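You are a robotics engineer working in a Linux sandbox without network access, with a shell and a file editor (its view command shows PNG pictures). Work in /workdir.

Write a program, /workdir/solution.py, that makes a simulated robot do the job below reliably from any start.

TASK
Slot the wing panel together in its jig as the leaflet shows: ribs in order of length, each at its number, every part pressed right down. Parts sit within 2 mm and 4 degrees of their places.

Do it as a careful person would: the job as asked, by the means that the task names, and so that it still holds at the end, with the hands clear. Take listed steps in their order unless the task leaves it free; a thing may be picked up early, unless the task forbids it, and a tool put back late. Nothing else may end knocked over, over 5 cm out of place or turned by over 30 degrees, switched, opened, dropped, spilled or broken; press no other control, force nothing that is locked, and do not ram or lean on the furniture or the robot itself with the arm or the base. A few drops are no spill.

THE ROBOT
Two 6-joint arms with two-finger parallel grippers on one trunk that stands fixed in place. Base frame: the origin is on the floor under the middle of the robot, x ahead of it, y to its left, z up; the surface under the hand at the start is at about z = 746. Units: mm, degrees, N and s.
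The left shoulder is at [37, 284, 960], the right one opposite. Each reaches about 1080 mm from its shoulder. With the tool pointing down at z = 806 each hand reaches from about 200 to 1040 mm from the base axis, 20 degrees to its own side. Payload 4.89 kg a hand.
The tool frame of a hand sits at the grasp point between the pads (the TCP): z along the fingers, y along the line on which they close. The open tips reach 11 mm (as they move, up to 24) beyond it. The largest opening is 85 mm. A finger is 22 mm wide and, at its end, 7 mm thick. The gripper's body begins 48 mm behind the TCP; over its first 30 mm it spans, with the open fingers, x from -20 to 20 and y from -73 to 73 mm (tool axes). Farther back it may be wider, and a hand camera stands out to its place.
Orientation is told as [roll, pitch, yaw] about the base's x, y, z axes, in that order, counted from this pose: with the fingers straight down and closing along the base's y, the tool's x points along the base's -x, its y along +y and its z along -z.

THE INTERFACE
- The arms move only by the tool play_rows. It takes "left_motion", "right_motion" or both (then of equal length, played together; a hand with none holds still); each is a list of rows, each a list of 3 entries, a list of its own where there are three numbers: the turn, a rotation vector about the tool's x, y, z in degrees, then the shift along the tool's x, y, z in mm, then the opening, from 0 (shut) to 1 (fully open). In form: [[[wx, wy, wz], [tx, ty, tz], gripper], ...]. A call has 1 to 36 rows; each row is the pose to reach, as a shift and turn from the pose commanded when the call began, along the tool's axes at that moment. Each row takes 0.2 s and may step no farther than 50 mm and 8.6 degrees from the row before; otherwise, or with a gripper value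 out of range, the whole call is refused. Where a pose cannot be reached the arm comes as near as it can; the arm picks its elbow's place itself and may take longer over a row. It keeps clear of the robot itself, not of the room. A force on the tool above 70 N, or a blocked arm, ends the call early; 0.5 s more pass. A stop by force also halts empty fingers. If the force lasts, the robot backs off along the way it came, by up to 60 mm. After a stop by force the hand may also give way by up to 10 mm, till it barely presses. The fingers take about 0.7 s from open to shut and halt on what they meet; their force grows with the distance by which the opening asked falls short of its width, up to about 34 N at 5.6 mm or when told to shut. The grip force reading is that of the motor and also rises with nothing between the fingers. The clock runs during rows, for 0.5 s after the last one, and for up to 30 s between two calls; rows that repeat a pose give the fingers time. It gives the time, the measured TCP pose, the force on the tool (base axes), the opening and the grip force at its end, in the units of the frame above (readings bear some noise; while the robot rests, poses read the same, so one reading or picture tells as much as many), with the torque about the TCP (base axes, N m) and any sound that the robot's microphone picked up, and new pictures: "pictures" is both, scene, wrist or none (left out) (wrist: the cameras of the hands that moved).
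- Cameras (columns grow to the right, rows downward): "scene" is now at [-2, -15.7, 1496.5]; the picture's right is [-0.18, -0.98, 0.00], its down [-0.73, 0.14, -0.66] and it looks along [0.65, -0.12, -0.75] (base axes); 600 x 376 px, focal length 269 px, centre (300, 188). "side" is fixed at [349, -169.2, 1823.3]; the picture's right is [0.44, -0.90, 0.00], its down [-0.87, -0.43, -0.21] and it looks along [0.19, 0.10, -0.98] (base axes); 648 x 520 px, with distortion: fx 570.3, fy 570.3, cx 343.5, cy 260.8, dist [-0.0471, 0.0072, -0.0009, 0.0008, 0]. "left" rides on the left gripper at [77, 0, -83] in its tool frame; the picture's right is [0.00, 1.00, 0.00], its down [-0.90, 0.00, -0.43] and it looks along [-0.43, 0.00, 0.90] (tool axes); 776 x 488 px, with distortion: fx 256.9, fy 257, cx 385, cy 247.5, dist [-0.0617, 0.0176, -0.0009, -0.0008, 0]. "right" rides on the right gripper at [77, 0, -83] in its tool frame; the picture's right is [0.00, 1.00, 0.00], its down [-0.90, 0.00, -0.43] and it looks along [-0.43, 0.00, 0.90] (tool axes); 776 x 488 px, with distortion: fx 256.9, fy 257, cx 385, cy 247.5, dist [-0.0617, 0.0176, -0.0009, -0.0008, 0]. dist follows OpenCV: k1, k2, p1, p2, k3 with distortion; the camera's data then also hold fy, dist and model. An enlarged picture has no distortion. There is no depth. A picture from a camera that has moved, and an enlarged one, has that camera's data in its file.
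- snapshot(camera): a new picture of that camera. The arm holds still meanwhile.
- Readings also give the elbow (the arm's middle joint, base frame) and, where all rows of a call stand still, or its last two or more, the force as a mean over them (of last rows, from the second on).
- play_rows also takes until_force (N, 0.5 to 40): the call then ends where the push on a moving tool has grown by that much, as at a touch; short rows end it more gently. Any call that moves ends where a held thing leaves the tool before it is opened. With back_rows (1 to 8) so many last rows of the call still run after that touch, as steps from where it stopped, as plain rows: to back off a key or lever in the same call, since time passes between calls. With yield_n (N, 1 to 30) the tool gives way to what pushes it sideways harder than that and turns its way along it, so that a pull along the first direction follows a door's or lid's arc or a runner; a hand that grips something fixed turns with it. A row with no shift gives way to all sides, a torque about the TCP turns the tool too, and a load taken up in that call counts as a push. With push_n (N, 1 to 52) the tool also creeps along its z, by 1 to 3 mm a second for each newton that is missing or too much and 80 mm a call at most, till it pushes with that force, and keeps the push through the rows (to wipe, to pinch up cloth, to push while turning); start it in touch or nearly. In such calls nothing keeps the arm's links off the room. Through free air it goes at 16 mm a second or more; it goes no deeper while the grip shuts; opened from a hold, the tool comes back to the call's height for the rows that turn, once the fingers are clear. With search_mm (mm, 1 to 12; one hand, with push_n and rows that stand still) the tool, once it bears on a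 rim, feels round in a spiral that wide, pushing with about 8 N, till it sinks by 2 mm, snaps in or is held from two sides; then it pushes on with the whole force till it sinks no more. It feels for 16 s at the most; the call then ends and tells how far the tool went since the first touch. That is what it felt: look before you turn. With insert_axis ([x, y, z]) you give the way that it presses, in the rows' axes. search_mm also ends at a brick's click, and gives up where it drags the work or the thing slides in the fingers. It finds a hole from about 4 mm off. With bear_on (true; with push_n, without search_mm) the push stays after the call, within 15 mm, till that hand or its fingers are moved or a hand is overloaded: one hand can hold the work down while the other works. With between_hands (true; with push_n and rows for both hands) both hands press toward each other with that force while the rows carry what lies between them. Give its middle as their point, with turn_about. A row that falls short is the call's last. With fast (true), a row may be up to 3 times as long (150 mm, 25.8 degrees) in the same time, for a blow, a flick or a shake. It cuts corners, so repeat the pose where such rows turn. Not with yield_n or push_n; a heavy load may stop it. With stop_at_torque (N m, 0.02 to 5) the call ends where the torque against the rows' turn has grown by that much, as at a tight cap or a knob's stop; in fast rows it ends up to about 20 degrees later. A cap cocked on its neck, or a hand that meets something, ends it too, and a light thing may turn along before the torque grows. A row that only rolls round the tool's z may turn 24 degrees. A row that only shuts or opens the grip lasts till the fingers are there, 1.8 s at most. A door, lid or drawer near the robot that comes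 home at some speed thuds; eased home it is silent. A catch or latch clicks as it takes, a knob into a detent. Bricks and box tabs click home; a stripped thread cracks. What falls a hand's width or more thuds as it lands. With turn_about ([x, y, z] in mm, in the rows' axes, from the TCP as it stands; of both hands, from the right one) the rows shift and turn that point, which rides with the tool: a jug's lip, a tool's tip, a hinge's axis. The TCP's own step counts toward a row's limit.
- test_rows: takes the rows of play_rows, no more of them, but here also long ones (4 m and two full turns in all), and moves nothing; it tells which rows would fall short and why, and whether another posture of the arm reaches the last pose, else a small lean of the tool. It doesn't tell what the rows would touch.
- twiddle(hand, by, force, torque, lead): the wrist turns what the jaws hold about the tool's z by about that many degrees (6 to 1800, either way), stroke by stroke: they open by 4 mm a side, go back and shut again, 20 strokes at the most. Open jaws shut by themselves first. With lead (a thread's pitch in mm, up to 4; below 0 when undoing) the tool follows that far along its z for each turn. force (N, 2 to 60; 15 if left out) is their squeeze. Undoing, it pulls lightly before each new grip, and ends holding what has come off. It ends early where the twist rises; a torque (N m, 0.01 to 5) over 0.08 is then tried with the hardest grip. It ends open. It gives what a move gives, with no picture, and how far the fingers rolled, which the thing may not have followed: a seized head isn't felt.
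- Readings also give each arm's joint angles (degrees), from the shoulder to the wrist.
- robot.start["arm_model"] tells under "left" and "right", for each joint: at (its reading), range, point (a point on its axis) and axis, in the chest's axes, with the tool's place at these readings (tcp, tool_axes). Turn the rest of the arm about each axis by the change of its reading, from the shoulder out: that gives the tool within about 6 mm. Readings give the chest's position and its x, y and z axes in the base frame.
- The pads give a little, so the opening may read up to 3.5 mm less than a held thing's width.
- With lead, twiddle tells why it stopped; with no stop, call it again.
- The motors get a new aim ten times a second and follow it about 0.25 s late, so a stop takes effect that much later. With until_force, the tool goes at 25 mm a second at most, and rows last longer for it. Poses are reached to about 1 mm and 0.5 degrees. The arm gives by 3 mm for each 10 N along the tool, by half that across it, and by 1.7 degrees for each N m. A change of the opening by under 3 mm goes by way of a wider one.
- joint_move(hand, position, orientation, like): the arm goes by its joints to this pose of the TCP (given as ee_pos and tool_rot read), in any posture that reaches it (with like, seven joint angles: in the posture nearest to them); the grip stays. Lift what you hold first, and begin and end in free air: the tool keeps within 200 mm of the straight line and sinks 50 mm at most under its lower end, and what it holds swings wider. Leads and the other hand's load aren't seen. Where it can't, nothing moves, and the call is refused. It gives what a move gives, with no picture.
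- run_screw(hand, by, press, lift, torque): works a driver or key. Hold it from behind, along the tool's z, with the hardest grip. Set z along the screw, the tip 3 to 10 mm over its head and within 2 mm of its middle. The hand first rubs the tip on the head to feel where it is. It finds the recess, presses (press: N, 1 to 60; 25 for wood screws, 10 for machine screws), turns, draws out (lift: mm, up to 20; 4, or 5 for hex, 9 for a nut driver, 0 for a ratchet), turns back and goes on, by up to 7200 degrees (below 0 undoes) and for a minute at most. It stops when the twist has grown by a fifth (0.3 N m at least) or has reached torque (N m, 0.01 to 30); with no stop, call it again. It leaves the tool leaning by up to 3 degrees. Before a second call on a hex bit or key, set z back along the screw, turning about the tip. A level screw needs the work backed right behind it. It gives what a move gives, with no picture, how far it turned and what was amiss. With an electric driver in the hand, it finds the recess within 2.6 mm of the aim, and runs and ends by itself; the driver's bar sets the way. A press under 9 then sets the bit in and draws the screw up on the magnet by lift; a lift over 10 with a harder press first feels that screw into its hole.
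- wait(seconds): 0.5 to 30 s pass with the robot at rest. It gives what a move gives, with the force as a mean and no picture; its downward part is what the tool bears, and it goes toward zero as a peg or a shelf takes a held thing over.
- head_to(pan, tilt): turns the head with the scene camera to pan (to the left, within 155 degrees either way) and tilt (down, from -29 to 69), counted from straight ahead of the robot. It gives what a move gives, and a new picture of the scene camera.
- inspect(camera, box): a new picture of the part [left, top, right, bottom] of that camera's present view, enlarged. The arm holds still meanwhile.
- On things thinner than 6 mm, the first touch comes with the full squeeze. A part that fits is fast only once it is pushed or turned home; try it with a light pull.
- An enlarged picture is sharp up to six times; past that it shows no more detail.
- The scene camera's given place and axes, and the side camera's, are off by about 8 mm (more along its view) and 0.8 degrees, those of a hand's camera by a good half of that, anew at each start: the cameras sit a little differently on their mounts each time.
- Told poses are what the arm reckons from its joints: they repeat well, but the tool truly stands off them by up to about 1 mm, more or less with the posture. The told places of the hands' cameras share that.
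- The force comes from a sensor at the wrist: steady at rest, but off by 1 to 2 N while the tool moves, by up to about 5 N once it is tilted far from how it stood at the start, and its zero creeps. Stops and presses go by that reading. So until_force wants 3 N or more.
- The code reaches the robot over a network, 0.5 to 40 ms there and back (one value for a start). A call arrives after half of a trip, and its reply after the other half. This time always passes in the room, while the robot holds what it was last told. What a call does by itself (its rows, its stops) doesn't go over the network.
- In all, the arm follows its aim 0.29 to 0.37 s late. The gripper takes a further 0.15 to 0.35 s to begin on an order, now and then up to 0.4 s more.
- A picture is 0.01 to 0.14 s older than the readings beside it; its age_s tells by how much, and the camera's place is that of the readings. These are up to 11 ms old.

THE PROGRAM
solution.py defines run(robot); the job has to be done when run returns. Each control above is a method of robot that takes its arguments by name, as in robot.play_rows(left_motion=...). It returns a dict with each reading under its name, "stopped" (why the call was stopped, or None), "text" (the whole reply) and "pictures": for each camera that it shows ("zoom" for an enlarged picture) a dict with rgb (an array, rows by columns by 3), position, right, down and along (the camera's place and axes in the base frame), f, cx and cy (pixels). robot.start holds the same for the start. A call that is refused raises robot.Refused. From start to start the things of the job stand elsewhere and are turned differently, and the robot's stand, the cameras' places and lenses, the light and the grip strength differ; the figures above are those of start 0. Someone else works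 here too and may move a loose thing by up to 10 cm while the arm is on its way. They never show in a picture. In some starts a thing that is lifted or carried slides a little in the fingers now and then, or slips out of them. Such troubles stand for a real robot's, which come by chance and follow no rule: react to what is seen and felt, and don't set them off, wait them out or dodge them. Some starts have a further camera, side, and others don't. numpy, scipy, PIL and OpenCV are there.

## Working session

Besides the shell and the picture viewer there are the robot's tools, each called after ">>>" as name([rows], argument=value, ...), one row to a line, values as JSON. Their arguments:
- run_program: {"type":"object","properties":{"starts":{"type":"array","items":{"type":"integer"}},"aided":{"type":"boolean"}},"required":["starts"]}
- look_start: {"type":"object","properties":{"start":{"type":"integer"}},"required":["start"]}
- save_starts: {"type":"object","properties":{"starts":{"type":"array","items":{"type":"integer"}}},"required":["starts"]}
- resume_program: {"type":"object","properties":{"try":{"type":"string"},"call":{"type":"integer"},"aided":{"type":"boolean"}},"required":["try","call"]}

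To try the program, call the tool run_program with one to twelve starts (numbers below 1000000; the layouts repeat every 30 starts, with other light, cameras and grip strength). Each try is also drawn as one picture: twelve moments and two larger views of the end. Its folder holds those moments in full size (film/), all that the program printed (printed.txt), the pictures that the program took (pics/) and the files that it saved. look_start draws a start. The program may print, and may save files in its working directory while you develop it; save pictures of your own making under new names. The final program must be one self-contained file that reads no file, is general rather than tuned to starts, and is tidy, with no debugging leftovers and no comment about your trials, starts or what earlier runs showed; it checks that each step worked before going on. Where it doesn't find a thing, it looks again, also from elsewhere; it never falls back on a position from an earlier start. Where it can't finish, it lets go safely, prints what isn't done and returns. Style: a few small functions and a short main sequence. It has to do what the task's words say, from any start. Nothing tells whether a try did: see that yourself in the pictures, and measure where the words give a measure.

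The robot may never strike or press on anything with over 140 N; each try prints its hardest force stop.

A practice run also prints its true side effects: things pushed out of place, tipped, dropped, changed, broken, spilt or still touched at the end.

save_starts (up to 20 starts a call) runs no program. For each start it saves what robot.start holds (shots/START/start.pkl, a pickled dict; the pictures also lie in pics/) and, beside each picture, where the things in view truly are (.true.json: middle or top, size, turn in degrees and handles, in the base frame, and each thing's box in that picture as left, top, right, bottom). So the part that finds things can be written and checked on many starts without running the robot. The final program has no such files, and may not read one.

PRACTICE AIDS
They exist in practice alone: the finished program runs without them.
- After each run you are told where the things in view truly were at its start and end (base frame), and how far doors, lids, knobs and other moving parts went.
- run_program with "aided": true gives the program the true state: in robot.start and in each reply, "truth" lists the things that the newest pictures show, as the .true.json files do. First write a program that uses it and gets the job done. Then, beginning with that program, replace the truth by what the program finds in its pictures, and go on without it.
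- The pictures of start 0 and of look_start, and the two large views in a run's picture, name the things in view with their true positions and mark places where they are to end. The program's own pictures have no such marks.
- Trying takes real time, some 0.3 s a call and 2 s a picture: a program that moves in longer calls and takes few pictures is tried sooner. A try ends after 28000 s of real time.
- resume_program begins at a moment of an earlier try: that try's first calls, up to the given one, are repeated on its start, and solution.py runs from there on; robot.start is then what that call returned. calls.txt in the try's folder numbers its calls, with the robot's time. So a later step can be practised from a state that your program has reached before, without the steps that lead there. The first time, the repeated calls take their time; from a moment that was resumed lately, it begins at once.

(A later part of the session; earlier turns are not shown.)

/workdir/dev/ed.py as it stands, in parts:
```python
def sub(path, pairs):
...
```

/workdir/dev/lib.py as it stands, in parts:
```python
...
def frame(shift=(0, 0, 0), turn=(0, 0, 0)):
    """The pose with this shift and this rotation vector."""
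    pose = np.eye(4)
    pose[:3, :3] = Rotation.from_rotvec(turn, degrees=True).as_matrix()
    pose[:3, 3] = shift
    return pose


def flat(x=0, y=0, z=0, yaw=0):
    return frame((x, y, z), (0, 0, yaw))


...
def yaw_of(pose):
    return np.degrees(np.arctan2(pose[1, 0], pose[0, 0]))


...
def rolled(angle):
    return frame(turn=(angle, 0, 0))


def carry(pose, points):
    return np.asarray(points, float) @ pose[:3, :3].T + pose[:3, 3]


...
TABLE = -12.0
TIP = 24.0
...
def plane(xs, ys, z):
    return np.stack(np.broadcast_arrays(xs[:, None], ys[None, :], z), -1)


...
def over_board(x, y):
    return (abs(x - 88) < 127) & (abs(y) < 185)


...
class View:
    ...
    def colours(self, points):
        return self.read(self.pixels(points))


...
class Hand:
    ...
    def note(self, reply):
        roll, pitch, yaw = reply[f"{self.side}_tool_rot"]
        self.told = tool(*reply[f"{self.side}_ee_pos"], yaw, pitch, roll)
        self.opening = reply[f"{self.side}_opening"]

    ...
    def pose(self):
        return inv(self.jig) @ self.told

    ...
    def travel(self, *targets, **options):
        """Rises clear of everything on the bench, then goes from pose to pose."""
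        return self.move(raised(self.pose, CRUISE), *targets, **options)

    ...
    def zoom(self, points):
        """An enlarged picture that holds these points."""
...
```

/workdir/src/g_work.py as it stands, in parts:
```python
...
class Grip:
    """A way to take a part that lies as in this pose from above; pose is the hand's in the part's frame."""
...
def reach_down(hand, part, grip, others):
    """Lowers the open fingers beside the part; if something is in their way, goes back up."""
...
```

```bash
cd /workdir; cat src/g*.py; cat dev/t21.py dev/x2.py dev/dbg.py
```

```text
# ---------------------------------------------------------------- picking a part up

STRETCH = 870.0
LEAN = 62.0


def twist(pose):
    """How far a hand in this pose is turned from straight ahead."""
    return abs(yaw_of(pose @ DOWN))


class Grip:
    """A way to take a part that lies as in this pose from above; pose is the hand's in the part's frame."""

    def __init__(self, part, lying, spot, aside=0.0, depth=99.0):
        roll = roll_of(lying)
        standing, edges = abs(roll) < LEAN, part.points[abs(part.points[:, 0] - spot) < 12]
        section = carry(rolled(roll), np.concatenate([edges * (1, 1, k / 10) for k in range(1, 11)]))
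        self.seats = standing and spot in part.spots
        top, lowest = section[:, 2].max(), (part.grip[1] if self.seats else .7) * np.cos(np.radians(roll))
        tips = max(top - depth, lowest) if standing else section[:, 2].min() - 1.5
        across = section[section[:, 2] > tips - 1, 1]
        self.width, self.depth = np.ptp(across), top - tips
        self.slack = max(1.5, self.depth - 6) if standing else 3.5
        turn = 180 * (abs(yaw_of(lying)) > (90 if part.long else 130))
        self.pose = rolled(-roll) @ flat(spot, across.min() + self.width / 2 + aside, tips + TIP, turn) @ DOWN

    def clashes(self, pose, points):
        """Whether the fingers or knuckles would meet any of these points, with the part at this pose."""
        x, y, z = carry(inv(pose @ self.pose), points).T
        beside, over = abs(y) - self.width / 2, TIP - z
        return ((abs(x) < 13) & (beside < 12) & (over > 0) | (abs(x) < 21) & (beside < 45) & (over > 36)).any()


def grips(part, others):
    """The ways to take the part where it is, best first: for each spot the deepest that clears the others."""
    points = obstacles(others)
    spots = sorted(np.arange(part.ends[0] + 6, part.ends[1] - 2, 13), key=lambda x: abs(x - part.grip[0] - 65))
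    spots += [part.ends[1] + 4, part.ends[0] - 4]
    if abs(roll_of(part.pose)) < LEAN:
        spots = [*part.spots, *spots]
    for spot in spots:
        tried = (Grip(part, part.pose, spot, aside, depth) for depth in (99, 10, 6) for aside in (0, 2.5, -2.5))
        yield from islice((grip for grip in tried if not grip.clashes(part.pose, points)), 1)


def confirm(part, pose, sides, ends):
    """The fitted pose of a part, provided that the pictures bore it out."""
    if sides < .6 or ends < .55:
        part.lose(part.pose)
        raise Trouble(f"the {part.name} is no longer where it was")
    return pose


def approach(hand, part, others):
    """Goes over the part for a closer look; one that has moved before may lie any way and is seen from both sides."""
    hand.make_room(part.pose)
    above = part.pose @ Grip(part, part.pose, part.grip[0]).pose @ frame((10, 0, -160) if part.long else (-30, 0, -75))
    views, lever = [], 300 / part.length
    for side in [0] if part.last is None else [-55, 55]:
        hand.travel(*[above @ frame((0, side, 0))] * 2, gap=85, roughly=True)
        views.append(hand.zoom(carry(part.pose, part.points)))
    if part.last is None:
        found = fit_part(part, part.pose, views, (6, 6, 0, 0, 0, 2), others)
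    else:
        found = fit_any_way(part, part.pose, views, (6, 6, 6, 15, lever, lever), others, fallen=True)
        found = fit_part(part, found[0], views, (2, 2, 2, 10, lever, lever), others)
        print('   ways', fit_any_way.all)  #DBG
    note(part.name + ' look', views, found[0], part.pose, *found[1:])  #DBG
    part.pose = confirm(part, *found)


def tell_foot(hand, spar):
    """Tells the lying top spar's foot from its sloping top: its ends are square to the foot."""
    end = spar.ends[int(abs(yaw_of(spar.pose)) > 90)]
    hand.travel(*[spar.pose @ Grip(spar, spar.pose, end).pose @ frame((-77, 0, -75))] * 2, roughly=True)
    along, up = end + np.linspace(-6, 6, 121), np.linspace(2.5, 9.5, 15)
    face = carry(spar.pose @ rolled(90), plane(along, up, 0))
    view = hand.zoom(face.reshape(-1, 3))
    step = norm(gaussian_filter1d(view.colours(face), 2, axis=0, order=1), axis=2) ** 4
    note(spar.name + ' foot', [view], spar.pose, spar.pose, 100 * np.polyfit(up, along @ step / step.sum(0), 1)[0])  #DBG
    if np.polyfit(up, along @ step / step.sum(0), 1)[0] < -.013:
        spar.pose = spar.pose @ flat(z=8) @ frame(turn=(180, 0, 2.3)) @ flat(z=-8)


def reach_down(hand, part, grip, others):
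    """Lowers the open fingers beside the part; if something is in their way, goes back up."""
    goal = part.pose @ grip.pose
    over = goal @ frame((0, 0, -grip.depth - 5))
    view, across = hand.look(over, gap=grip.width + 8), abs(part.pose[:3, :3].T @ over[:3, 1])
    pose, sides, _ = fit_part(part, part.pose, [view], np.r_[2 * across, 0, 0, 0], others)
    note(part.name + ' look', [view], pose, part.pose, sides, 1)  #DBG
    confirm(part, pose, sides, 1)
    hand.move(goal, stride=5, until_force=8 if grip.seats else 4)
    short = (inv(hand.pose) @ goal)[2, 3]
    note(part.name + ' reach', [], hand.pose, goal, grip.slack, grip.width, grip.pose[0, 3])  #DBG
    if short > grip.slack:
        hand.move(over, stride=15)
    return short <= grip.slack


def close_on(hand, part, pose, grip):
    """Shuts the fingers on the part, which rights itself between them if it only leans."""
    hand.grip(0)
    hold = inv(hand.pose) @ pose
    lean = roll_of(DOWN @ hold)
    if abs(lean) < LEAN + 10 and abs(hand.opening - part.width) < 2:
        hold = hold @ rolled(-lean)
        hold[1, 3] = 0
    elif abs(lean) < 8 or not 2.5 < hand.opening < grip.width + 3:
        hand.release()
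        part.lose(pose)
        raise Trouble(f"the {part.name} was not between the fingers")
    hand.part, hand.hold = part, hold


def free_run(start, way, points, room):
    """How far, up to 65 mm, the shut fingers can go this way from this pose with so much room on each side."""
    offsets = points - start[:3, 3]
    ahead, beside = offsets @ way, offsets @ np.cross(way, (0, 0, 1))
    return ahead[(ahead > 0) & (abs(beside) < room) & (offsets[:, 2] > -TIP - 1)].min(initial=81) - 16


def shove(hand, part, others):
    """Pushes a part by its far end with the shut fingers, out towards the free bench in front."""
    far, points = int(part.pose[0, 0] > 0), obstacles(others)
    way = unit(part.pose[:3, 0] * (1, 1, 0)) * (1 - 2 * far)
    end = carry(part.pose, part.points[abs(part.points[:, 0] - part.ends[far]) < 2.5])
    behind = tool(*(end.mean(0) - 14 * way)[:2], end[:, 2].min() + TIP + 1, yaw_of(part.pose) + 180 * (1 - far), -8)
    start = max((behind @ frame((0, aside, 0)) for aside in (0, 2, -2, 4, -4, 6, -6)),
                key=lambda start: sum(free_run(start, way, points, room) for room in (8, 10, 12, 14)))
    part.lose(part.pose)
    hand.move(flat(z=70) @ start, flat(z=12) @ start, gap=0)
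    hand.move(start, stride=4, until_force=4)
    hand.move(flat(z=1) @ hand.pose)
    note(part.name + ' drag', [], hand.pose, start, free_run(hand.pose, way, points, 8), (inv(behind) @ start)[1, 3])  #DBG
    hand.nudge(way * max(1, free_run(hand.pose, way, points, 8)), 16, until_force=6)
    note(part.name + ' drag', [], hand.pose, start)  #DBG
    hand.nudge((0, 0, 30) - 6 * way, 2)


def pick(hand, part, others):
    """Takes the part from above and lifts it."""
    approach(hand, part, others)
    if part.name == "top spar" and LEAN < abs(roll_of(part.pose)) < 180 - LEAN:
        tell_foot(hand, part)
    for grip in islice(grips(part, others), 4):
        if reach_down(hand, part, grip, others):
            close_on(hand, part, part.pose, grip)
            hand.move(flat(z=12) @ hand.pose, hand.clear(hand.load), stride=20)
            return
    shove(hand, part, others)
    raise Trouble(f"there was no room to take the {part.name}")


def handiest(hands, part):
    """The hand for this part: it has to reach, and a lying part's top has to point to the other hand."""
    lying = abs(roll_of(part.pose)) > LEAN
    left = Grip(part, part.pose, 0).pose[2, 1] < 0 if lying else not part.long
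    needed = [part.pose] if lying else [part.pose, part.place]
    return min(hands, key=lambda hand: max(STRETCH, *map(hand.distance, needed)) + (left != (hand.sign > 0)))


def check_passable(giver):
    """Makes sure that the part lies in the fingers with its top to the other hand and room to take it."""
    roll, spot = abs(roll_of(DOWN @ giver.hold)), inv(giver.hold)[0, 3]
    if roll < LEAN or abs(spot - giver.part.grip[0]) < 32 or (roll < 135 and giver.hold[1, 2] * giver.sign > 0):
        raise Trouble(f"the {giver.part.name} has to be taken anew")


def hand_over(giver, others):
    """Passes a part that is held on its side to the other hand, which takes it by its top."""
    part, taker = giver.part, giver.other
    check_passable(giver)
    taker.rest()
    giver.travel(tool(-70, 0, 150), tool(-70, 15 * giver.sign, 150, roll=-45 * giver.sign))
    along = giver.load @ flat(part.grip[0], 0, part.height / 2)
    taker.travel(tool(*along[:3, 3], roll=45 * giver.sign) @ frame((-15, 0, -90)), gap=part.width + 20)
    measure_hold(giver, others, (0 if part.long else 6, 3, 3, 20, 8, 8))
    check_passable(giver)
    lying = rolled(-45 * giver.sign) @ giver.load
    grip = Grip(part, lying @ rolled(np.round(roll_of(lying) / 90) * 90 - roll_of(lying)), part.grip[0])
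    goal = giver.load @ grip.pose
    taker.move(goal @ frame((0, 0, -grip.depth - 8)), gap=grip.width + 16)
    taker.move(goal, stride=5, until_force=4)
    note(part.name + ' handover', [], taker.pose, goal)  #DBG
    close_on(taker, part, giver.load, grip)
    giver.release()
    giver.rest()
    taker.move(tool(*taker.pose[:3, 3]))
    return taker


def take(hands, part, others):
    """Gets the part into a hand, upright if it can, and returns that hand."""
    hand = handiest(hands, part)
    hand.make_room(part.place)
    pick(hand, part, others)
    return hand if hand.ready else hand_over(hand, others)


# ---------------------------------------------------------------- putting a part down

def bring(hand, poses, height):
    """Carries the held part to this height over the handiest of these poses, which it returns."""
    goal = min(poses, key=lambda pose: twist(pose @ inv(hand.hold)))
    hand.make_room(goal)
    LOG[0].arm(hand)  #DBG
    way = [hand.clear(flat(min(0, 50 - pose[0, 3])) @ pose) for pose in (hand.load, goal)]
    hand.move(*way, hand.clear(goal), flat(z=height) @ goal @ inv(hand.hold))
    return goal


def park(hand, others):
    """Puts the held part on the free bench in front of the jig, as it is held."""
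    part, points = hand.part, obstacles(others)
    lying = rolled(roll_of(DOWN @ hand.hold))
    x = max((-100, -140, -180), key=lambda x: np.maximum(abs(points[:, 0] - x), abs(points[:, 1]) - 180).min(initial=35))
    z = TABLE - carry(lying, part.corners)[:, 2].min()
    bring(hand, [flat(x, 0, z, yaw) @ lying for yaw in (90, -90)], 12)
    hand.nudge((0, 0, -16), 8, until_force=4)
    part.pose = part.last = flat(*hand.load[:2, 3], z, yaw_of(hand.load)) @ lying
    hand.release()


def station(part, watcher):
    """Where the free hand watches a part go in."""
    (x, y), side = part.place[:2, 3], watcher.sign
    return tool(x - 140, 55 * side, 185, -8 * side, -26) if part.long else tool(x + 20, y + 170 * side, 130, -90 * side, -25)


def anchored(view, part, others):
    """Corrects a picture of a rib by the seated spars that it shows."""
    shifts = []
    for spar, pose in others[:0 if part.long else 2]:
        found, share, _ = fit_part(spar, pose, [view], (0, 2, 0, 0, 0, 0), [pair for pair in others if pair[0] is not spar])
        if share > .7:
            shifts.append((found - pose)[:3, 3])
    if shifts:
        view.pose = frame(-np.mean(shifts, 0)) @ view.pose
    return view


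def measure_hold(hand, others, play=(8, .8, 6, .5, 5, .4)):
    """Sees with both cameras how the part sits in the fingers."""
    part = hand.part
    views = [hand.other.zoom(carry(hand.load, part.points)), hand.zoom(carry(hand.pose, [[0, 0, 15], [90, 0, 15]]))]
    views = [anchored(view, part, others + [(part, hand.load)]) if hand.ready else view for view in views]
    pose, sides, ends = fit_any_way(part, hand.load, views, play, others)
    note(part.name + ' held', views, pose, hand.load, sides, ends)  #DBG
    if part.long: print('   ways', fit_any_way.all)  #DBG
    if sides < .5 or (play[0] and ends < .5):
        raise Trouble(f"the {part.name} was not recognised in the fingers")
    hand.hold = inv(hand.pose) @ pose


def seat(hand, place, others):
    """Lowers the held part into its slots, feeling for them, and presses it down."""
    part = hand.part
    for _ in range(4):
        hand.settle(flat(z=part.lift) @ place @ inv(hand.hold))
        for _ in range(2):
            hand.nudge((0, 0, place[2, 3] - hand.load[2, 3] - 2), 8, until_force=4)
            note(part.name + ' down', [], hand.load, place)  #DBG
            if hand.load[2, 3] < place[2, 3] + 1.5:
                break
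            hand.play(STILL, push_n=8, search_mm=2)
            note(part.name + ' search', [], hand.load, place)  #DBG
            if hand.load[2, 3] < place[2, 3] + 1.5:
                break
        if hand.load[2, 3] < place[2, 3] + 1.5:
            for _ in range(3 * part.long):
                slide = (inv(hand.load) @ place)[0, 3]
                if abs(slide) > .5:
                    hand.nudge(slide * place[:3, 0], 2)
            hand.play(STILL * 2, push_n=15)
            note(part.name + ' press', [], hand.load, place)  #DBG
            return
        hand.move(flat(z=place[2, 3] + part.lift - hand.load[2, 3]) @ hand.pose, stride=8)
        measure_hold(hand, others)
    raise Trouble(f"the {part.name} does not go into its slots")


def verify(watcher, part, others):
    """Sees from nearby whether the part is right down in its place, and only then counts it as done."""
    view = anchored(watcher.zoom(carry(part.place, part.points)), part, others + [(part, part.place)])
    pose, sides, ends = fit_part(part, part.place, [view], (3, .5, 6, .5, 2, .4), others)
    note(part.name + ' after', [view], pose, part.place, sides, ends)  #DBG
    part.done = sides > .55 and ends > .45 and part.seated(pose)
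    if part.done:
        part.pose = pose


def fit(hand, others):
    """Seats the held part and checks it with the other hand's camera."""
    part, watcher = hand.part, hand.other
    place = None
    for _ in range(3):
        if not hand.ready or hand.distance(part.place) > STRETCH + 50 or min(twist(p @ inv(hand.hold)) for p in part.places) > 130:
            raise Trouble(f"the {part.name} has to be taken anew")
        if place is not None and near(hand.load, place, 99, 90):
            break
        place = bring(hand, part.places, part.lift)
        watcher.travel(station(part, watcher), gap=85, roughly=True)
        measure_hold(hand, others)
    seat(hand, place, others)
    part.pose = hand.load
    hand.release()
    verify(watcher, part, others)
    if not part.done:
        raise Trouble(f"the {part.name} is not down in its place")


exec(open('/workdir/dev/lib.py').read()); exec(open('/workdir/dev/dbg.py').read())
spar=kit()[-1]
for e in load('../runs/033_start11'):
    if e['tag']!='top spar foot': continue
    pose,view=e['pose'],e['views'][0]; k=int(abs(yaw_of(pose))>90); end=spar.ends[k]; h=(11.8,20.3)[k]
    up=np.arange(-4,25,.1); along=end*np.linspace(.87,.97,40)
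    prof=view.colours(carry(pose@rolled(90),plane(along,up,0))).mean(0)
    step=norm(gaussian_filter1d(prof,1.5,axis=0,order=1),axis=1)
    pair=np.minimum(step[:-10],step[10:])-step[5:-5]; z=up[5:-5]
    print(h,'best at %.1f'%z[pair.argmax()],'low %.4f high %.4f'%(pair[z<h/2].max(),pair[z>h/2].max()))
    pk=[i for i in range(1,len(up)-1) if step[i]>max(step[i-1],step[i+1],.01)]; print('   ',[(round(up[i],1),round(float(step[i]),3)) for i in pk])

def run(robot):
    robot = LOG[0] = Logger(robot)
    parts = kit(); hands = set_up(robot); top = parts[-1]
    FLIP = flat(z=8) @ frame(turn=(180, 0, 2.3)) @ flat(z=-8)
    def true(): print('true', [(t['centre'], t['yaw'], t['tilt']) for t in robot.seen + robot.truth if t['name'] == 'top spar'][-1:])
    def get():
        for k in range(5):
            try:
                let_go(hands, parts); survey(hands, parts, SHIFTS[:2]); true()
                if k == 0 and wrong: top.pose = top.pose @ FLIP
                hand = take(hands, top, around(top, parts))
                bring(hand, top.places, 24); hand.other.travel(station(top, hand.other), gap=85, roughly=True)
                measure_hold(hand, around(top, parts)); true()
                return hand
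            except Trouble as t: print(t)
        raise Trouble('gave up')
    try:
        for hand in reversed(hands): hand.calibrate()
        wrong = False; hand = get()
        for where, wrong in ((flat(-120, 0, TABLE, 90) @ rolled(35), False), (flat(-130, -60, TABLE, 30) @ rolled(-35), True), (flat(-150, 20, TABLE, 100) @ rolled(-35), True)):
            bring(hand, [where], 14); top.lose(hand.load); hand.release()
            hand = get()
    except Trouble as t: print(t)
    dump()
# ---- development helpers
import pickle, time
np.set_printoptions(precision=2, suppress=True, linewidth=170)
def draw(view, items, others=()):
    im = np.clip(np.exp(view.image) - 12, 0, 255).astype(np.uint8)
    im = cv2.resize(im, None, fx=2, fy=2, interpolation=cv2.INTER_CUBIC)
    for part, pose in items:
        m = seen_edges(part, pose, view, others)
        for u in view.pixels(carry(pose, part.points[m])):
            cv2.circle(im, tuple(int(round(a)) for a in (u * 2 + .5) * 4), 5, (0, 80, 255), -1, cv2.LINE_AA, 2)
    return im[..., ::-1]
def p6(T): return np.r_[T[:3, 3], turn_of(T)]
class Logger:
    def __init__(s, robot):
        s.r = robot; s.start = robot.start; s.Refused = robot.Refused; s.truth = list(robot.start.get('truth', [])); s.seen = []; s.n = 0; s.times = []; s.last = robot.start
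    armed = None; fails = (None, 0)
    def arm(s, hand):
        if DROPS.get(hand.part.name): s.armed = DROPS[hand.part.name].pop(0)
    def trouble(s, parts):
        key = sum(p.done for p in parts); s.fails = (key, s.fails[1] + 1 if s.fails[0] == key else 1)
        print('TROUBLE', s.n, 'real %.0f' % (time.time() - T0))
        s.state(parts)
        return s.fails[1] > PATIENCE
    def state(s, parts):
        VIEWS.append(dict(tag='state', views=[], n=s.n, parts={p.name: (p.pose, p.done, p.last) for p in parts}))
    def __getattr__(s, name):
        def call(**kw):
            cut = None
            if name == 'play_rows' and s.armed is not None:
                key = [k for k in kw if k.endswith('_motion')][0]; rows = kw[key]; cut = int(s.armed * (len(rows) - 1)); s.armed = None
                kw[key] = [[a, b, g if i < cut else .35] for i, (a, b, g) in enumerate(rows)][:cut + 4]
            t0 = time.time(); r = getattr(s.r, name)(**kw); s.n += 1
            if cut is not None: r['stopped'] = 'INDUCED: the held thing left the tool'
            s.times.append((name, time.time() - t0, r.get('t', 0), len(r.get('pictures') or ())))
            if r.get('truth'): s.truth = r['truth']
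            if 't' in r: s.last = r
            if r.get('truth'): s.seen = s.seen[-200:] + r['truth']
            snd = [l[:160] for l in r['text'].split('\n') if name in ('play_rows', 'wait') and not l.startswith(('left', 'right', 'chest', 'head', 't:', 'stopped', 'pictures', 'truth')) and l.strip()]
            snd = [l for l in snd if 'since the first touch' not in l]
            if (r.get("stopped") and "as was asked" not in r["stopped"] and 'it sank' not in r['stopped']) or snd: print('   [%d t=%s]' % (s.n, r.get('t')), str(r.get('stopped'))[:150], snd)
            return r
        return call
VIEWS = []
def keep(tag, views, **kw):
    out = []
    for v in views:
        d = dict(v.__dict__); d['image'] = cv2.imencode('.png', np.round(np.exp(v.image) - 12).astype(np.uint8))[1]
        d['blinds'] = [([FINGER, KNUCKLE, PALM].index(a), b) for a, b in v.blinds]
        out.append(d)
    VIEWS.append(dict(tag=tag, views=out, **kw))
DROPS = {}; PATIENCE = 3; T0 = time.time()
def dump():
    r = LOG[0]
    if r: print('real %.0f' % (time.time() - T0), 'in calls with/without pictures', [(sum(1 for t in r.times if bool(t[3]) == w), round(sum(t[1] for t in r.times if bool(t[3]) == w))) for w in (True, False)])
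    print(' ' * 2600); dump2()
def dump2(): pickle.dump(VIEWS, open('views.pkl', 'wb'))
def load(run):
    L = pickle.load(open(run + '/views.pkl', 'rb'))
    for e in L:
        vs = []
        for d in e['views']:
            v = View.__new__(View); v.__dict__.update(d)
            v.image = np.log(cv2.imdecode(d['image'], 1).astype(np.float32) + 12)
            v.blinds = [([FINGER, KNUCKLE, PALM][a], b) for a, b in d['blinds']]
            vs.append(v)
        e['views'] = vs
    return L
def true_parts(truth, J):
    out = {}
    for t in truth:
        n = t['name'].replace(' strip', '')
        if n == 'wing rib':
            L = max(t['size']); n = 'rib %d' % round((180 - L) / 9); T = flat(*t['centre'][:2], t['foot_top_z'][0], t['yaw'] + 90) @ flat(45.4 - L / 2)
        elif 'spar' in n or 'edge' in n:
            T = flat(*t['centre'][:2], t['foot_top_z'][0], t['yaw'] + 180)
        else: continue
        out[n] = (inv(J) @ T, t['tilt'], t['foot_top_z'])
    return out
LOG = [None]
def note(tag, views, pose=None, ref=None, *shares):
    r = LOG[0]
    if views: keep(tag, views, pose=pose, ref=ref, truth=list(r.truth) if r else None, n=r and r.n)
    print('%4d %5.0f %-22s' % (r.n if r else 0, r.last['t'] if r else 0, tag), p6(inv(ref) @ pose) if ref is not None else '', *['%.2f' % s for s in shares])
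def report(views, lost, hands):
    VIEWS.append(dict(tag='hands', views=[], hands=[{k: getattr(h, k) for k in ('jig', 'mount', 'white', 'focal', 'centre', 'size', 'base')} for h in hands]))
    r = LOG[0]; T = true_parts(r.seen, hands[1].jig) if r else {}; r.seen = []
    keep('survey', views, truth=T, n=r.n, jig=hands[1].jig, found={p.name: p.pose for p in lost})
    for p in lost:
        if p.pose is None: print('  LOST', p.name); continue
        odd = p.merit < 1.75 or abs(roll_of(p.pose)) > 2 or abs(p.pose[2, 0]) > .02 or len(lost) < 3
        if p.name in T:
            d = p6(inv(T[p.name][0]) @ p.pose); odd |= abs(d[:3]).max() > 2.5 or (abs(d[5]) > 2 and not p.symmetric)
        if odd: print('  FOUND', p.name, '%.2f' % p.merit, p.pose[:3, 3], Rotation.from_matrix(p.pose[:3, :3]).as_euler('xyz', degrees=True), T[p.name][0][:3, 3] if p.name in T else '', T[p.name][1:] if p.name in T else '')
```

```bash
cd /workdir; cat dev/ed.py; cat > /tmp/e1.py <<'EOF'
import sys; sys.path.insert(0,'/workdir/dev')
from ed import sub
sub('/workdir/src/g_work.py', [
(('def tell_foot(hand, spar):', 'def reach_down('),
'''def tell_foot(hand, spar):
    """Tells the lying top spar's foot from its sloping top by the narrow bevel along the foot."""
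    end = spar.ends[int(abs(yaw_of(spar.pose)) > 90)]
    hand.travel(*[spar.pose @ Grip(spar, spar.pose, end).pose @ frame((-77, 0, -75))] * 2, roughly=True)
    up = np.arange(-4, 25, .1)
    face = carry(spar.pose @ rolled(90), plane(end * np.linspace(.87, .97, 40), up, 0))
    view = hand.zoom(face.reshape(-1, 3))
    step = norm(gaussian_filter1d(view.colours(face).mean(0), 1.5, axis=0, order=1), axis=1)
    bevel = np.nan_to_num(np.minimum(step[:-10], step[10:]) - step[5:-5])
    note(spar.name + ' foot', [view], spar.pose, spar.pose, up[5 + bevel.argmax()], 100 * bevel.max())  #DBG
    if up[5 + bevel.argmax()] > 6:
        spar.pose = spar.pose @ flat(z=8) @ frame(turn=(180, 0, 2.3)) @ flat(z=-8)


'''),
('''    short = (inv(hand.pose) @ goal)[2, 3]
''', '''    x, y, z = hand.pose[:3, 3]
    short = min((inv(hand.pose) @ goal)[2, 3], z - TIP - (0 if over_board(x, y) else TABLE))
'''),
])
EOF
python /tmp/e1.py; sed -n '/^def tell_foot/,/^def close_on/p' src/g_work.py
```

```text
def sub(path, pairs):
    s=open(path).read()
    for a,b in pairs:
        if isinstance(a,tuple):
            i=s.index(a[0]); j=s.index(a[1],i) if a[1] else len(s); s=s[:i]+b+s[j:]
        else:
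            assert a in s,(path,a); s=s.replace(a,b)
    open(path,'w').write(s)
def tell_foot(hand, spar):
    """Tells the lying top spar's foot from its sloping top by the narrow bevel along the foot."""
    end = spar.ends[int(abs(yaw_of(spar.pose)) > 90)]
    hand.travel(*[spar.pose @ Grip(spar, spar.pose, end).pose @ frame((-77, 0, -75))] * 2, roughly=True)
    up = np.arange(-4, 25, .1)
    face = carry(spar.pose @ rolled(90), plane(end * np.linspace(.87, .97, 40), up, 0))
    view = hand.zoom(face.reshape(-1, 3))
    step = norm(gaussian_filter1d(view.colours(face).mean(0), 1.5, axis=0, order=1), axis=1)
    bevel = np.nan_to_num(np.minimum(step[:-10], step[10:]) - step[5:-5])
    note(spar.name + ' foot', [view], spar.pose, spar.pose, up[5 + bevel.argmax()], 100 * bevel.max())  #DBG
    if up[5 + bevel.argmax()] > 6:
        spar.pose = spar.pose @ flat(z=8) @ frame(turn=(180, 0, 2.3)) @ flat(z=-8)


def reach_down(hand, part, grip, others):
    """Lowers the open fingers beside the part; if something is in their way, goes back up."""
    goal = part.pose @ grip.pose
    over = goal @ frame((0, 0, -grip.depth - 5))
    view, across = hand.look(over, gap=grip.width + 8), abs(part.pose[:3, :3].T @ over[:3, 1])
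    pose, sides, _ = fit_part(part, part.pose, [view], np.r_[2 * across, 0, 0, 0], others)
    note(part.name + ' look', [view], pose, part.pose, sides, 1)  #DBG
    confirm(part, pose, sides, 1)
    hand.move(goal, stride=5, until_force=8 if grip.seats else 4)
    x, y, z = hand.pose[:3, 3]
    short = min((inv(hand.pose) @ goal)[2, 3], z - TIP - (0 if over_board(x, y) else TABLE))
    note(part.name + ' reach', [], hand.pose, goal, grip.slack, grip.width, grip.pose[0, 3])  #DBG
    if short > grip.slack:
        hand.move(over, stride=15)
    return short <= grip.slack


def close_on(hand, part, pose, grip):
```

```bash
cd /workdir; grep -nv '#DBG' src/*.py | awk -F: '{l=$0; sub(/^[^:]*:[^:]*:/,"",l); if (length(l)>120) print $1":"$2": "l}'; python -m pyflakes --version; python -m pycodestyle --version
```

```text
src/b_kit.py:37:     def __init__(self, name, place, outline, depth, axes=np.eye(3), bevel=0.0, grip=(0, .7), lift=14, yaws=(0,), rolls=(0,), symmetric=False):
src/b_kit.py:74:         return np.r_[inside, core, ends - out], np.r_[inside + 5 * one, inside + 5 * other, ends + out], np.r_[one, other]
src/b_kit.py:115:             edge_strip("leading edge", flat(-5, 0, 0, 90), 330, [(5, 5.2), (3, 9), (-1, 11.5), (-5, 12)], (0, 90, 180, -90)),
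src/b_kit.py:116:             edge_strip("trailing edge", flat(144.2, 0, 0, 90 - SWEEP), 339.1, [(7.8, 8.4), (-7.8, 4)], (0, 180), -9 / 38),
src/d_fit.py:80:     fits = [fit_part(part, pose @ turn @ rolled(lean), views, play, others) for turn in part.likenesses for lean in leans]
src/e_hand.py:79:             reply = self.play([inv(self.pose) @ pose for pose in path[:count]], **(options if count == len(path) else {}))
src/f_find.py:85:         states[:, 3] = RANDOM.choice([0, 90, 180, -90], count) + RANDOM.uniform(-45, 45, count) * RANDOM.integers(0, 2, count)
src/f_find.py:88:     states[:, :3] = CORNER + CELL * np.c_[rows, cols, (cells[rows, cols] + RANDOM.random((count, CELLS[2])) * .1).argmax(1)]
src/f_find.py:121:     plays = [(5, 6, 6, 15, 1.5 * lever, 1.5 * lever), (2, 2, 2, 8, lever, lever)] if fallen else [(5, 2, 0, 0, 0, lever)]
src/g_work.py:220:     x = max((-100, -140, -180), key=lambda x: np.maximum(abs(points[:, 0] - x), abs(points[:, 1]) - 180).min(initial=35))
src/g_work.py:231:     return tool(x - 140, 55 * side, 185, -8 * side, -26) if part.long else tool(x + 20, y + 170 * side, 130, -90 * side, -25)
src/g_work.py:238:         found, share, _ = fit_part(spar, pose, [view], (0, 2, 0, 0, 0, 0), [pair for pair in others if pair[0] is not spar])
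src/g_work.py:301:         if not hand.ready or hand.distance(part.place) > STRETCH + 50 or min(twist(p @ inv(hand.hold)) for p in part.places) > 130:
python3.13: No module named pyflakes
python3.13: No module named pycodestyle
```

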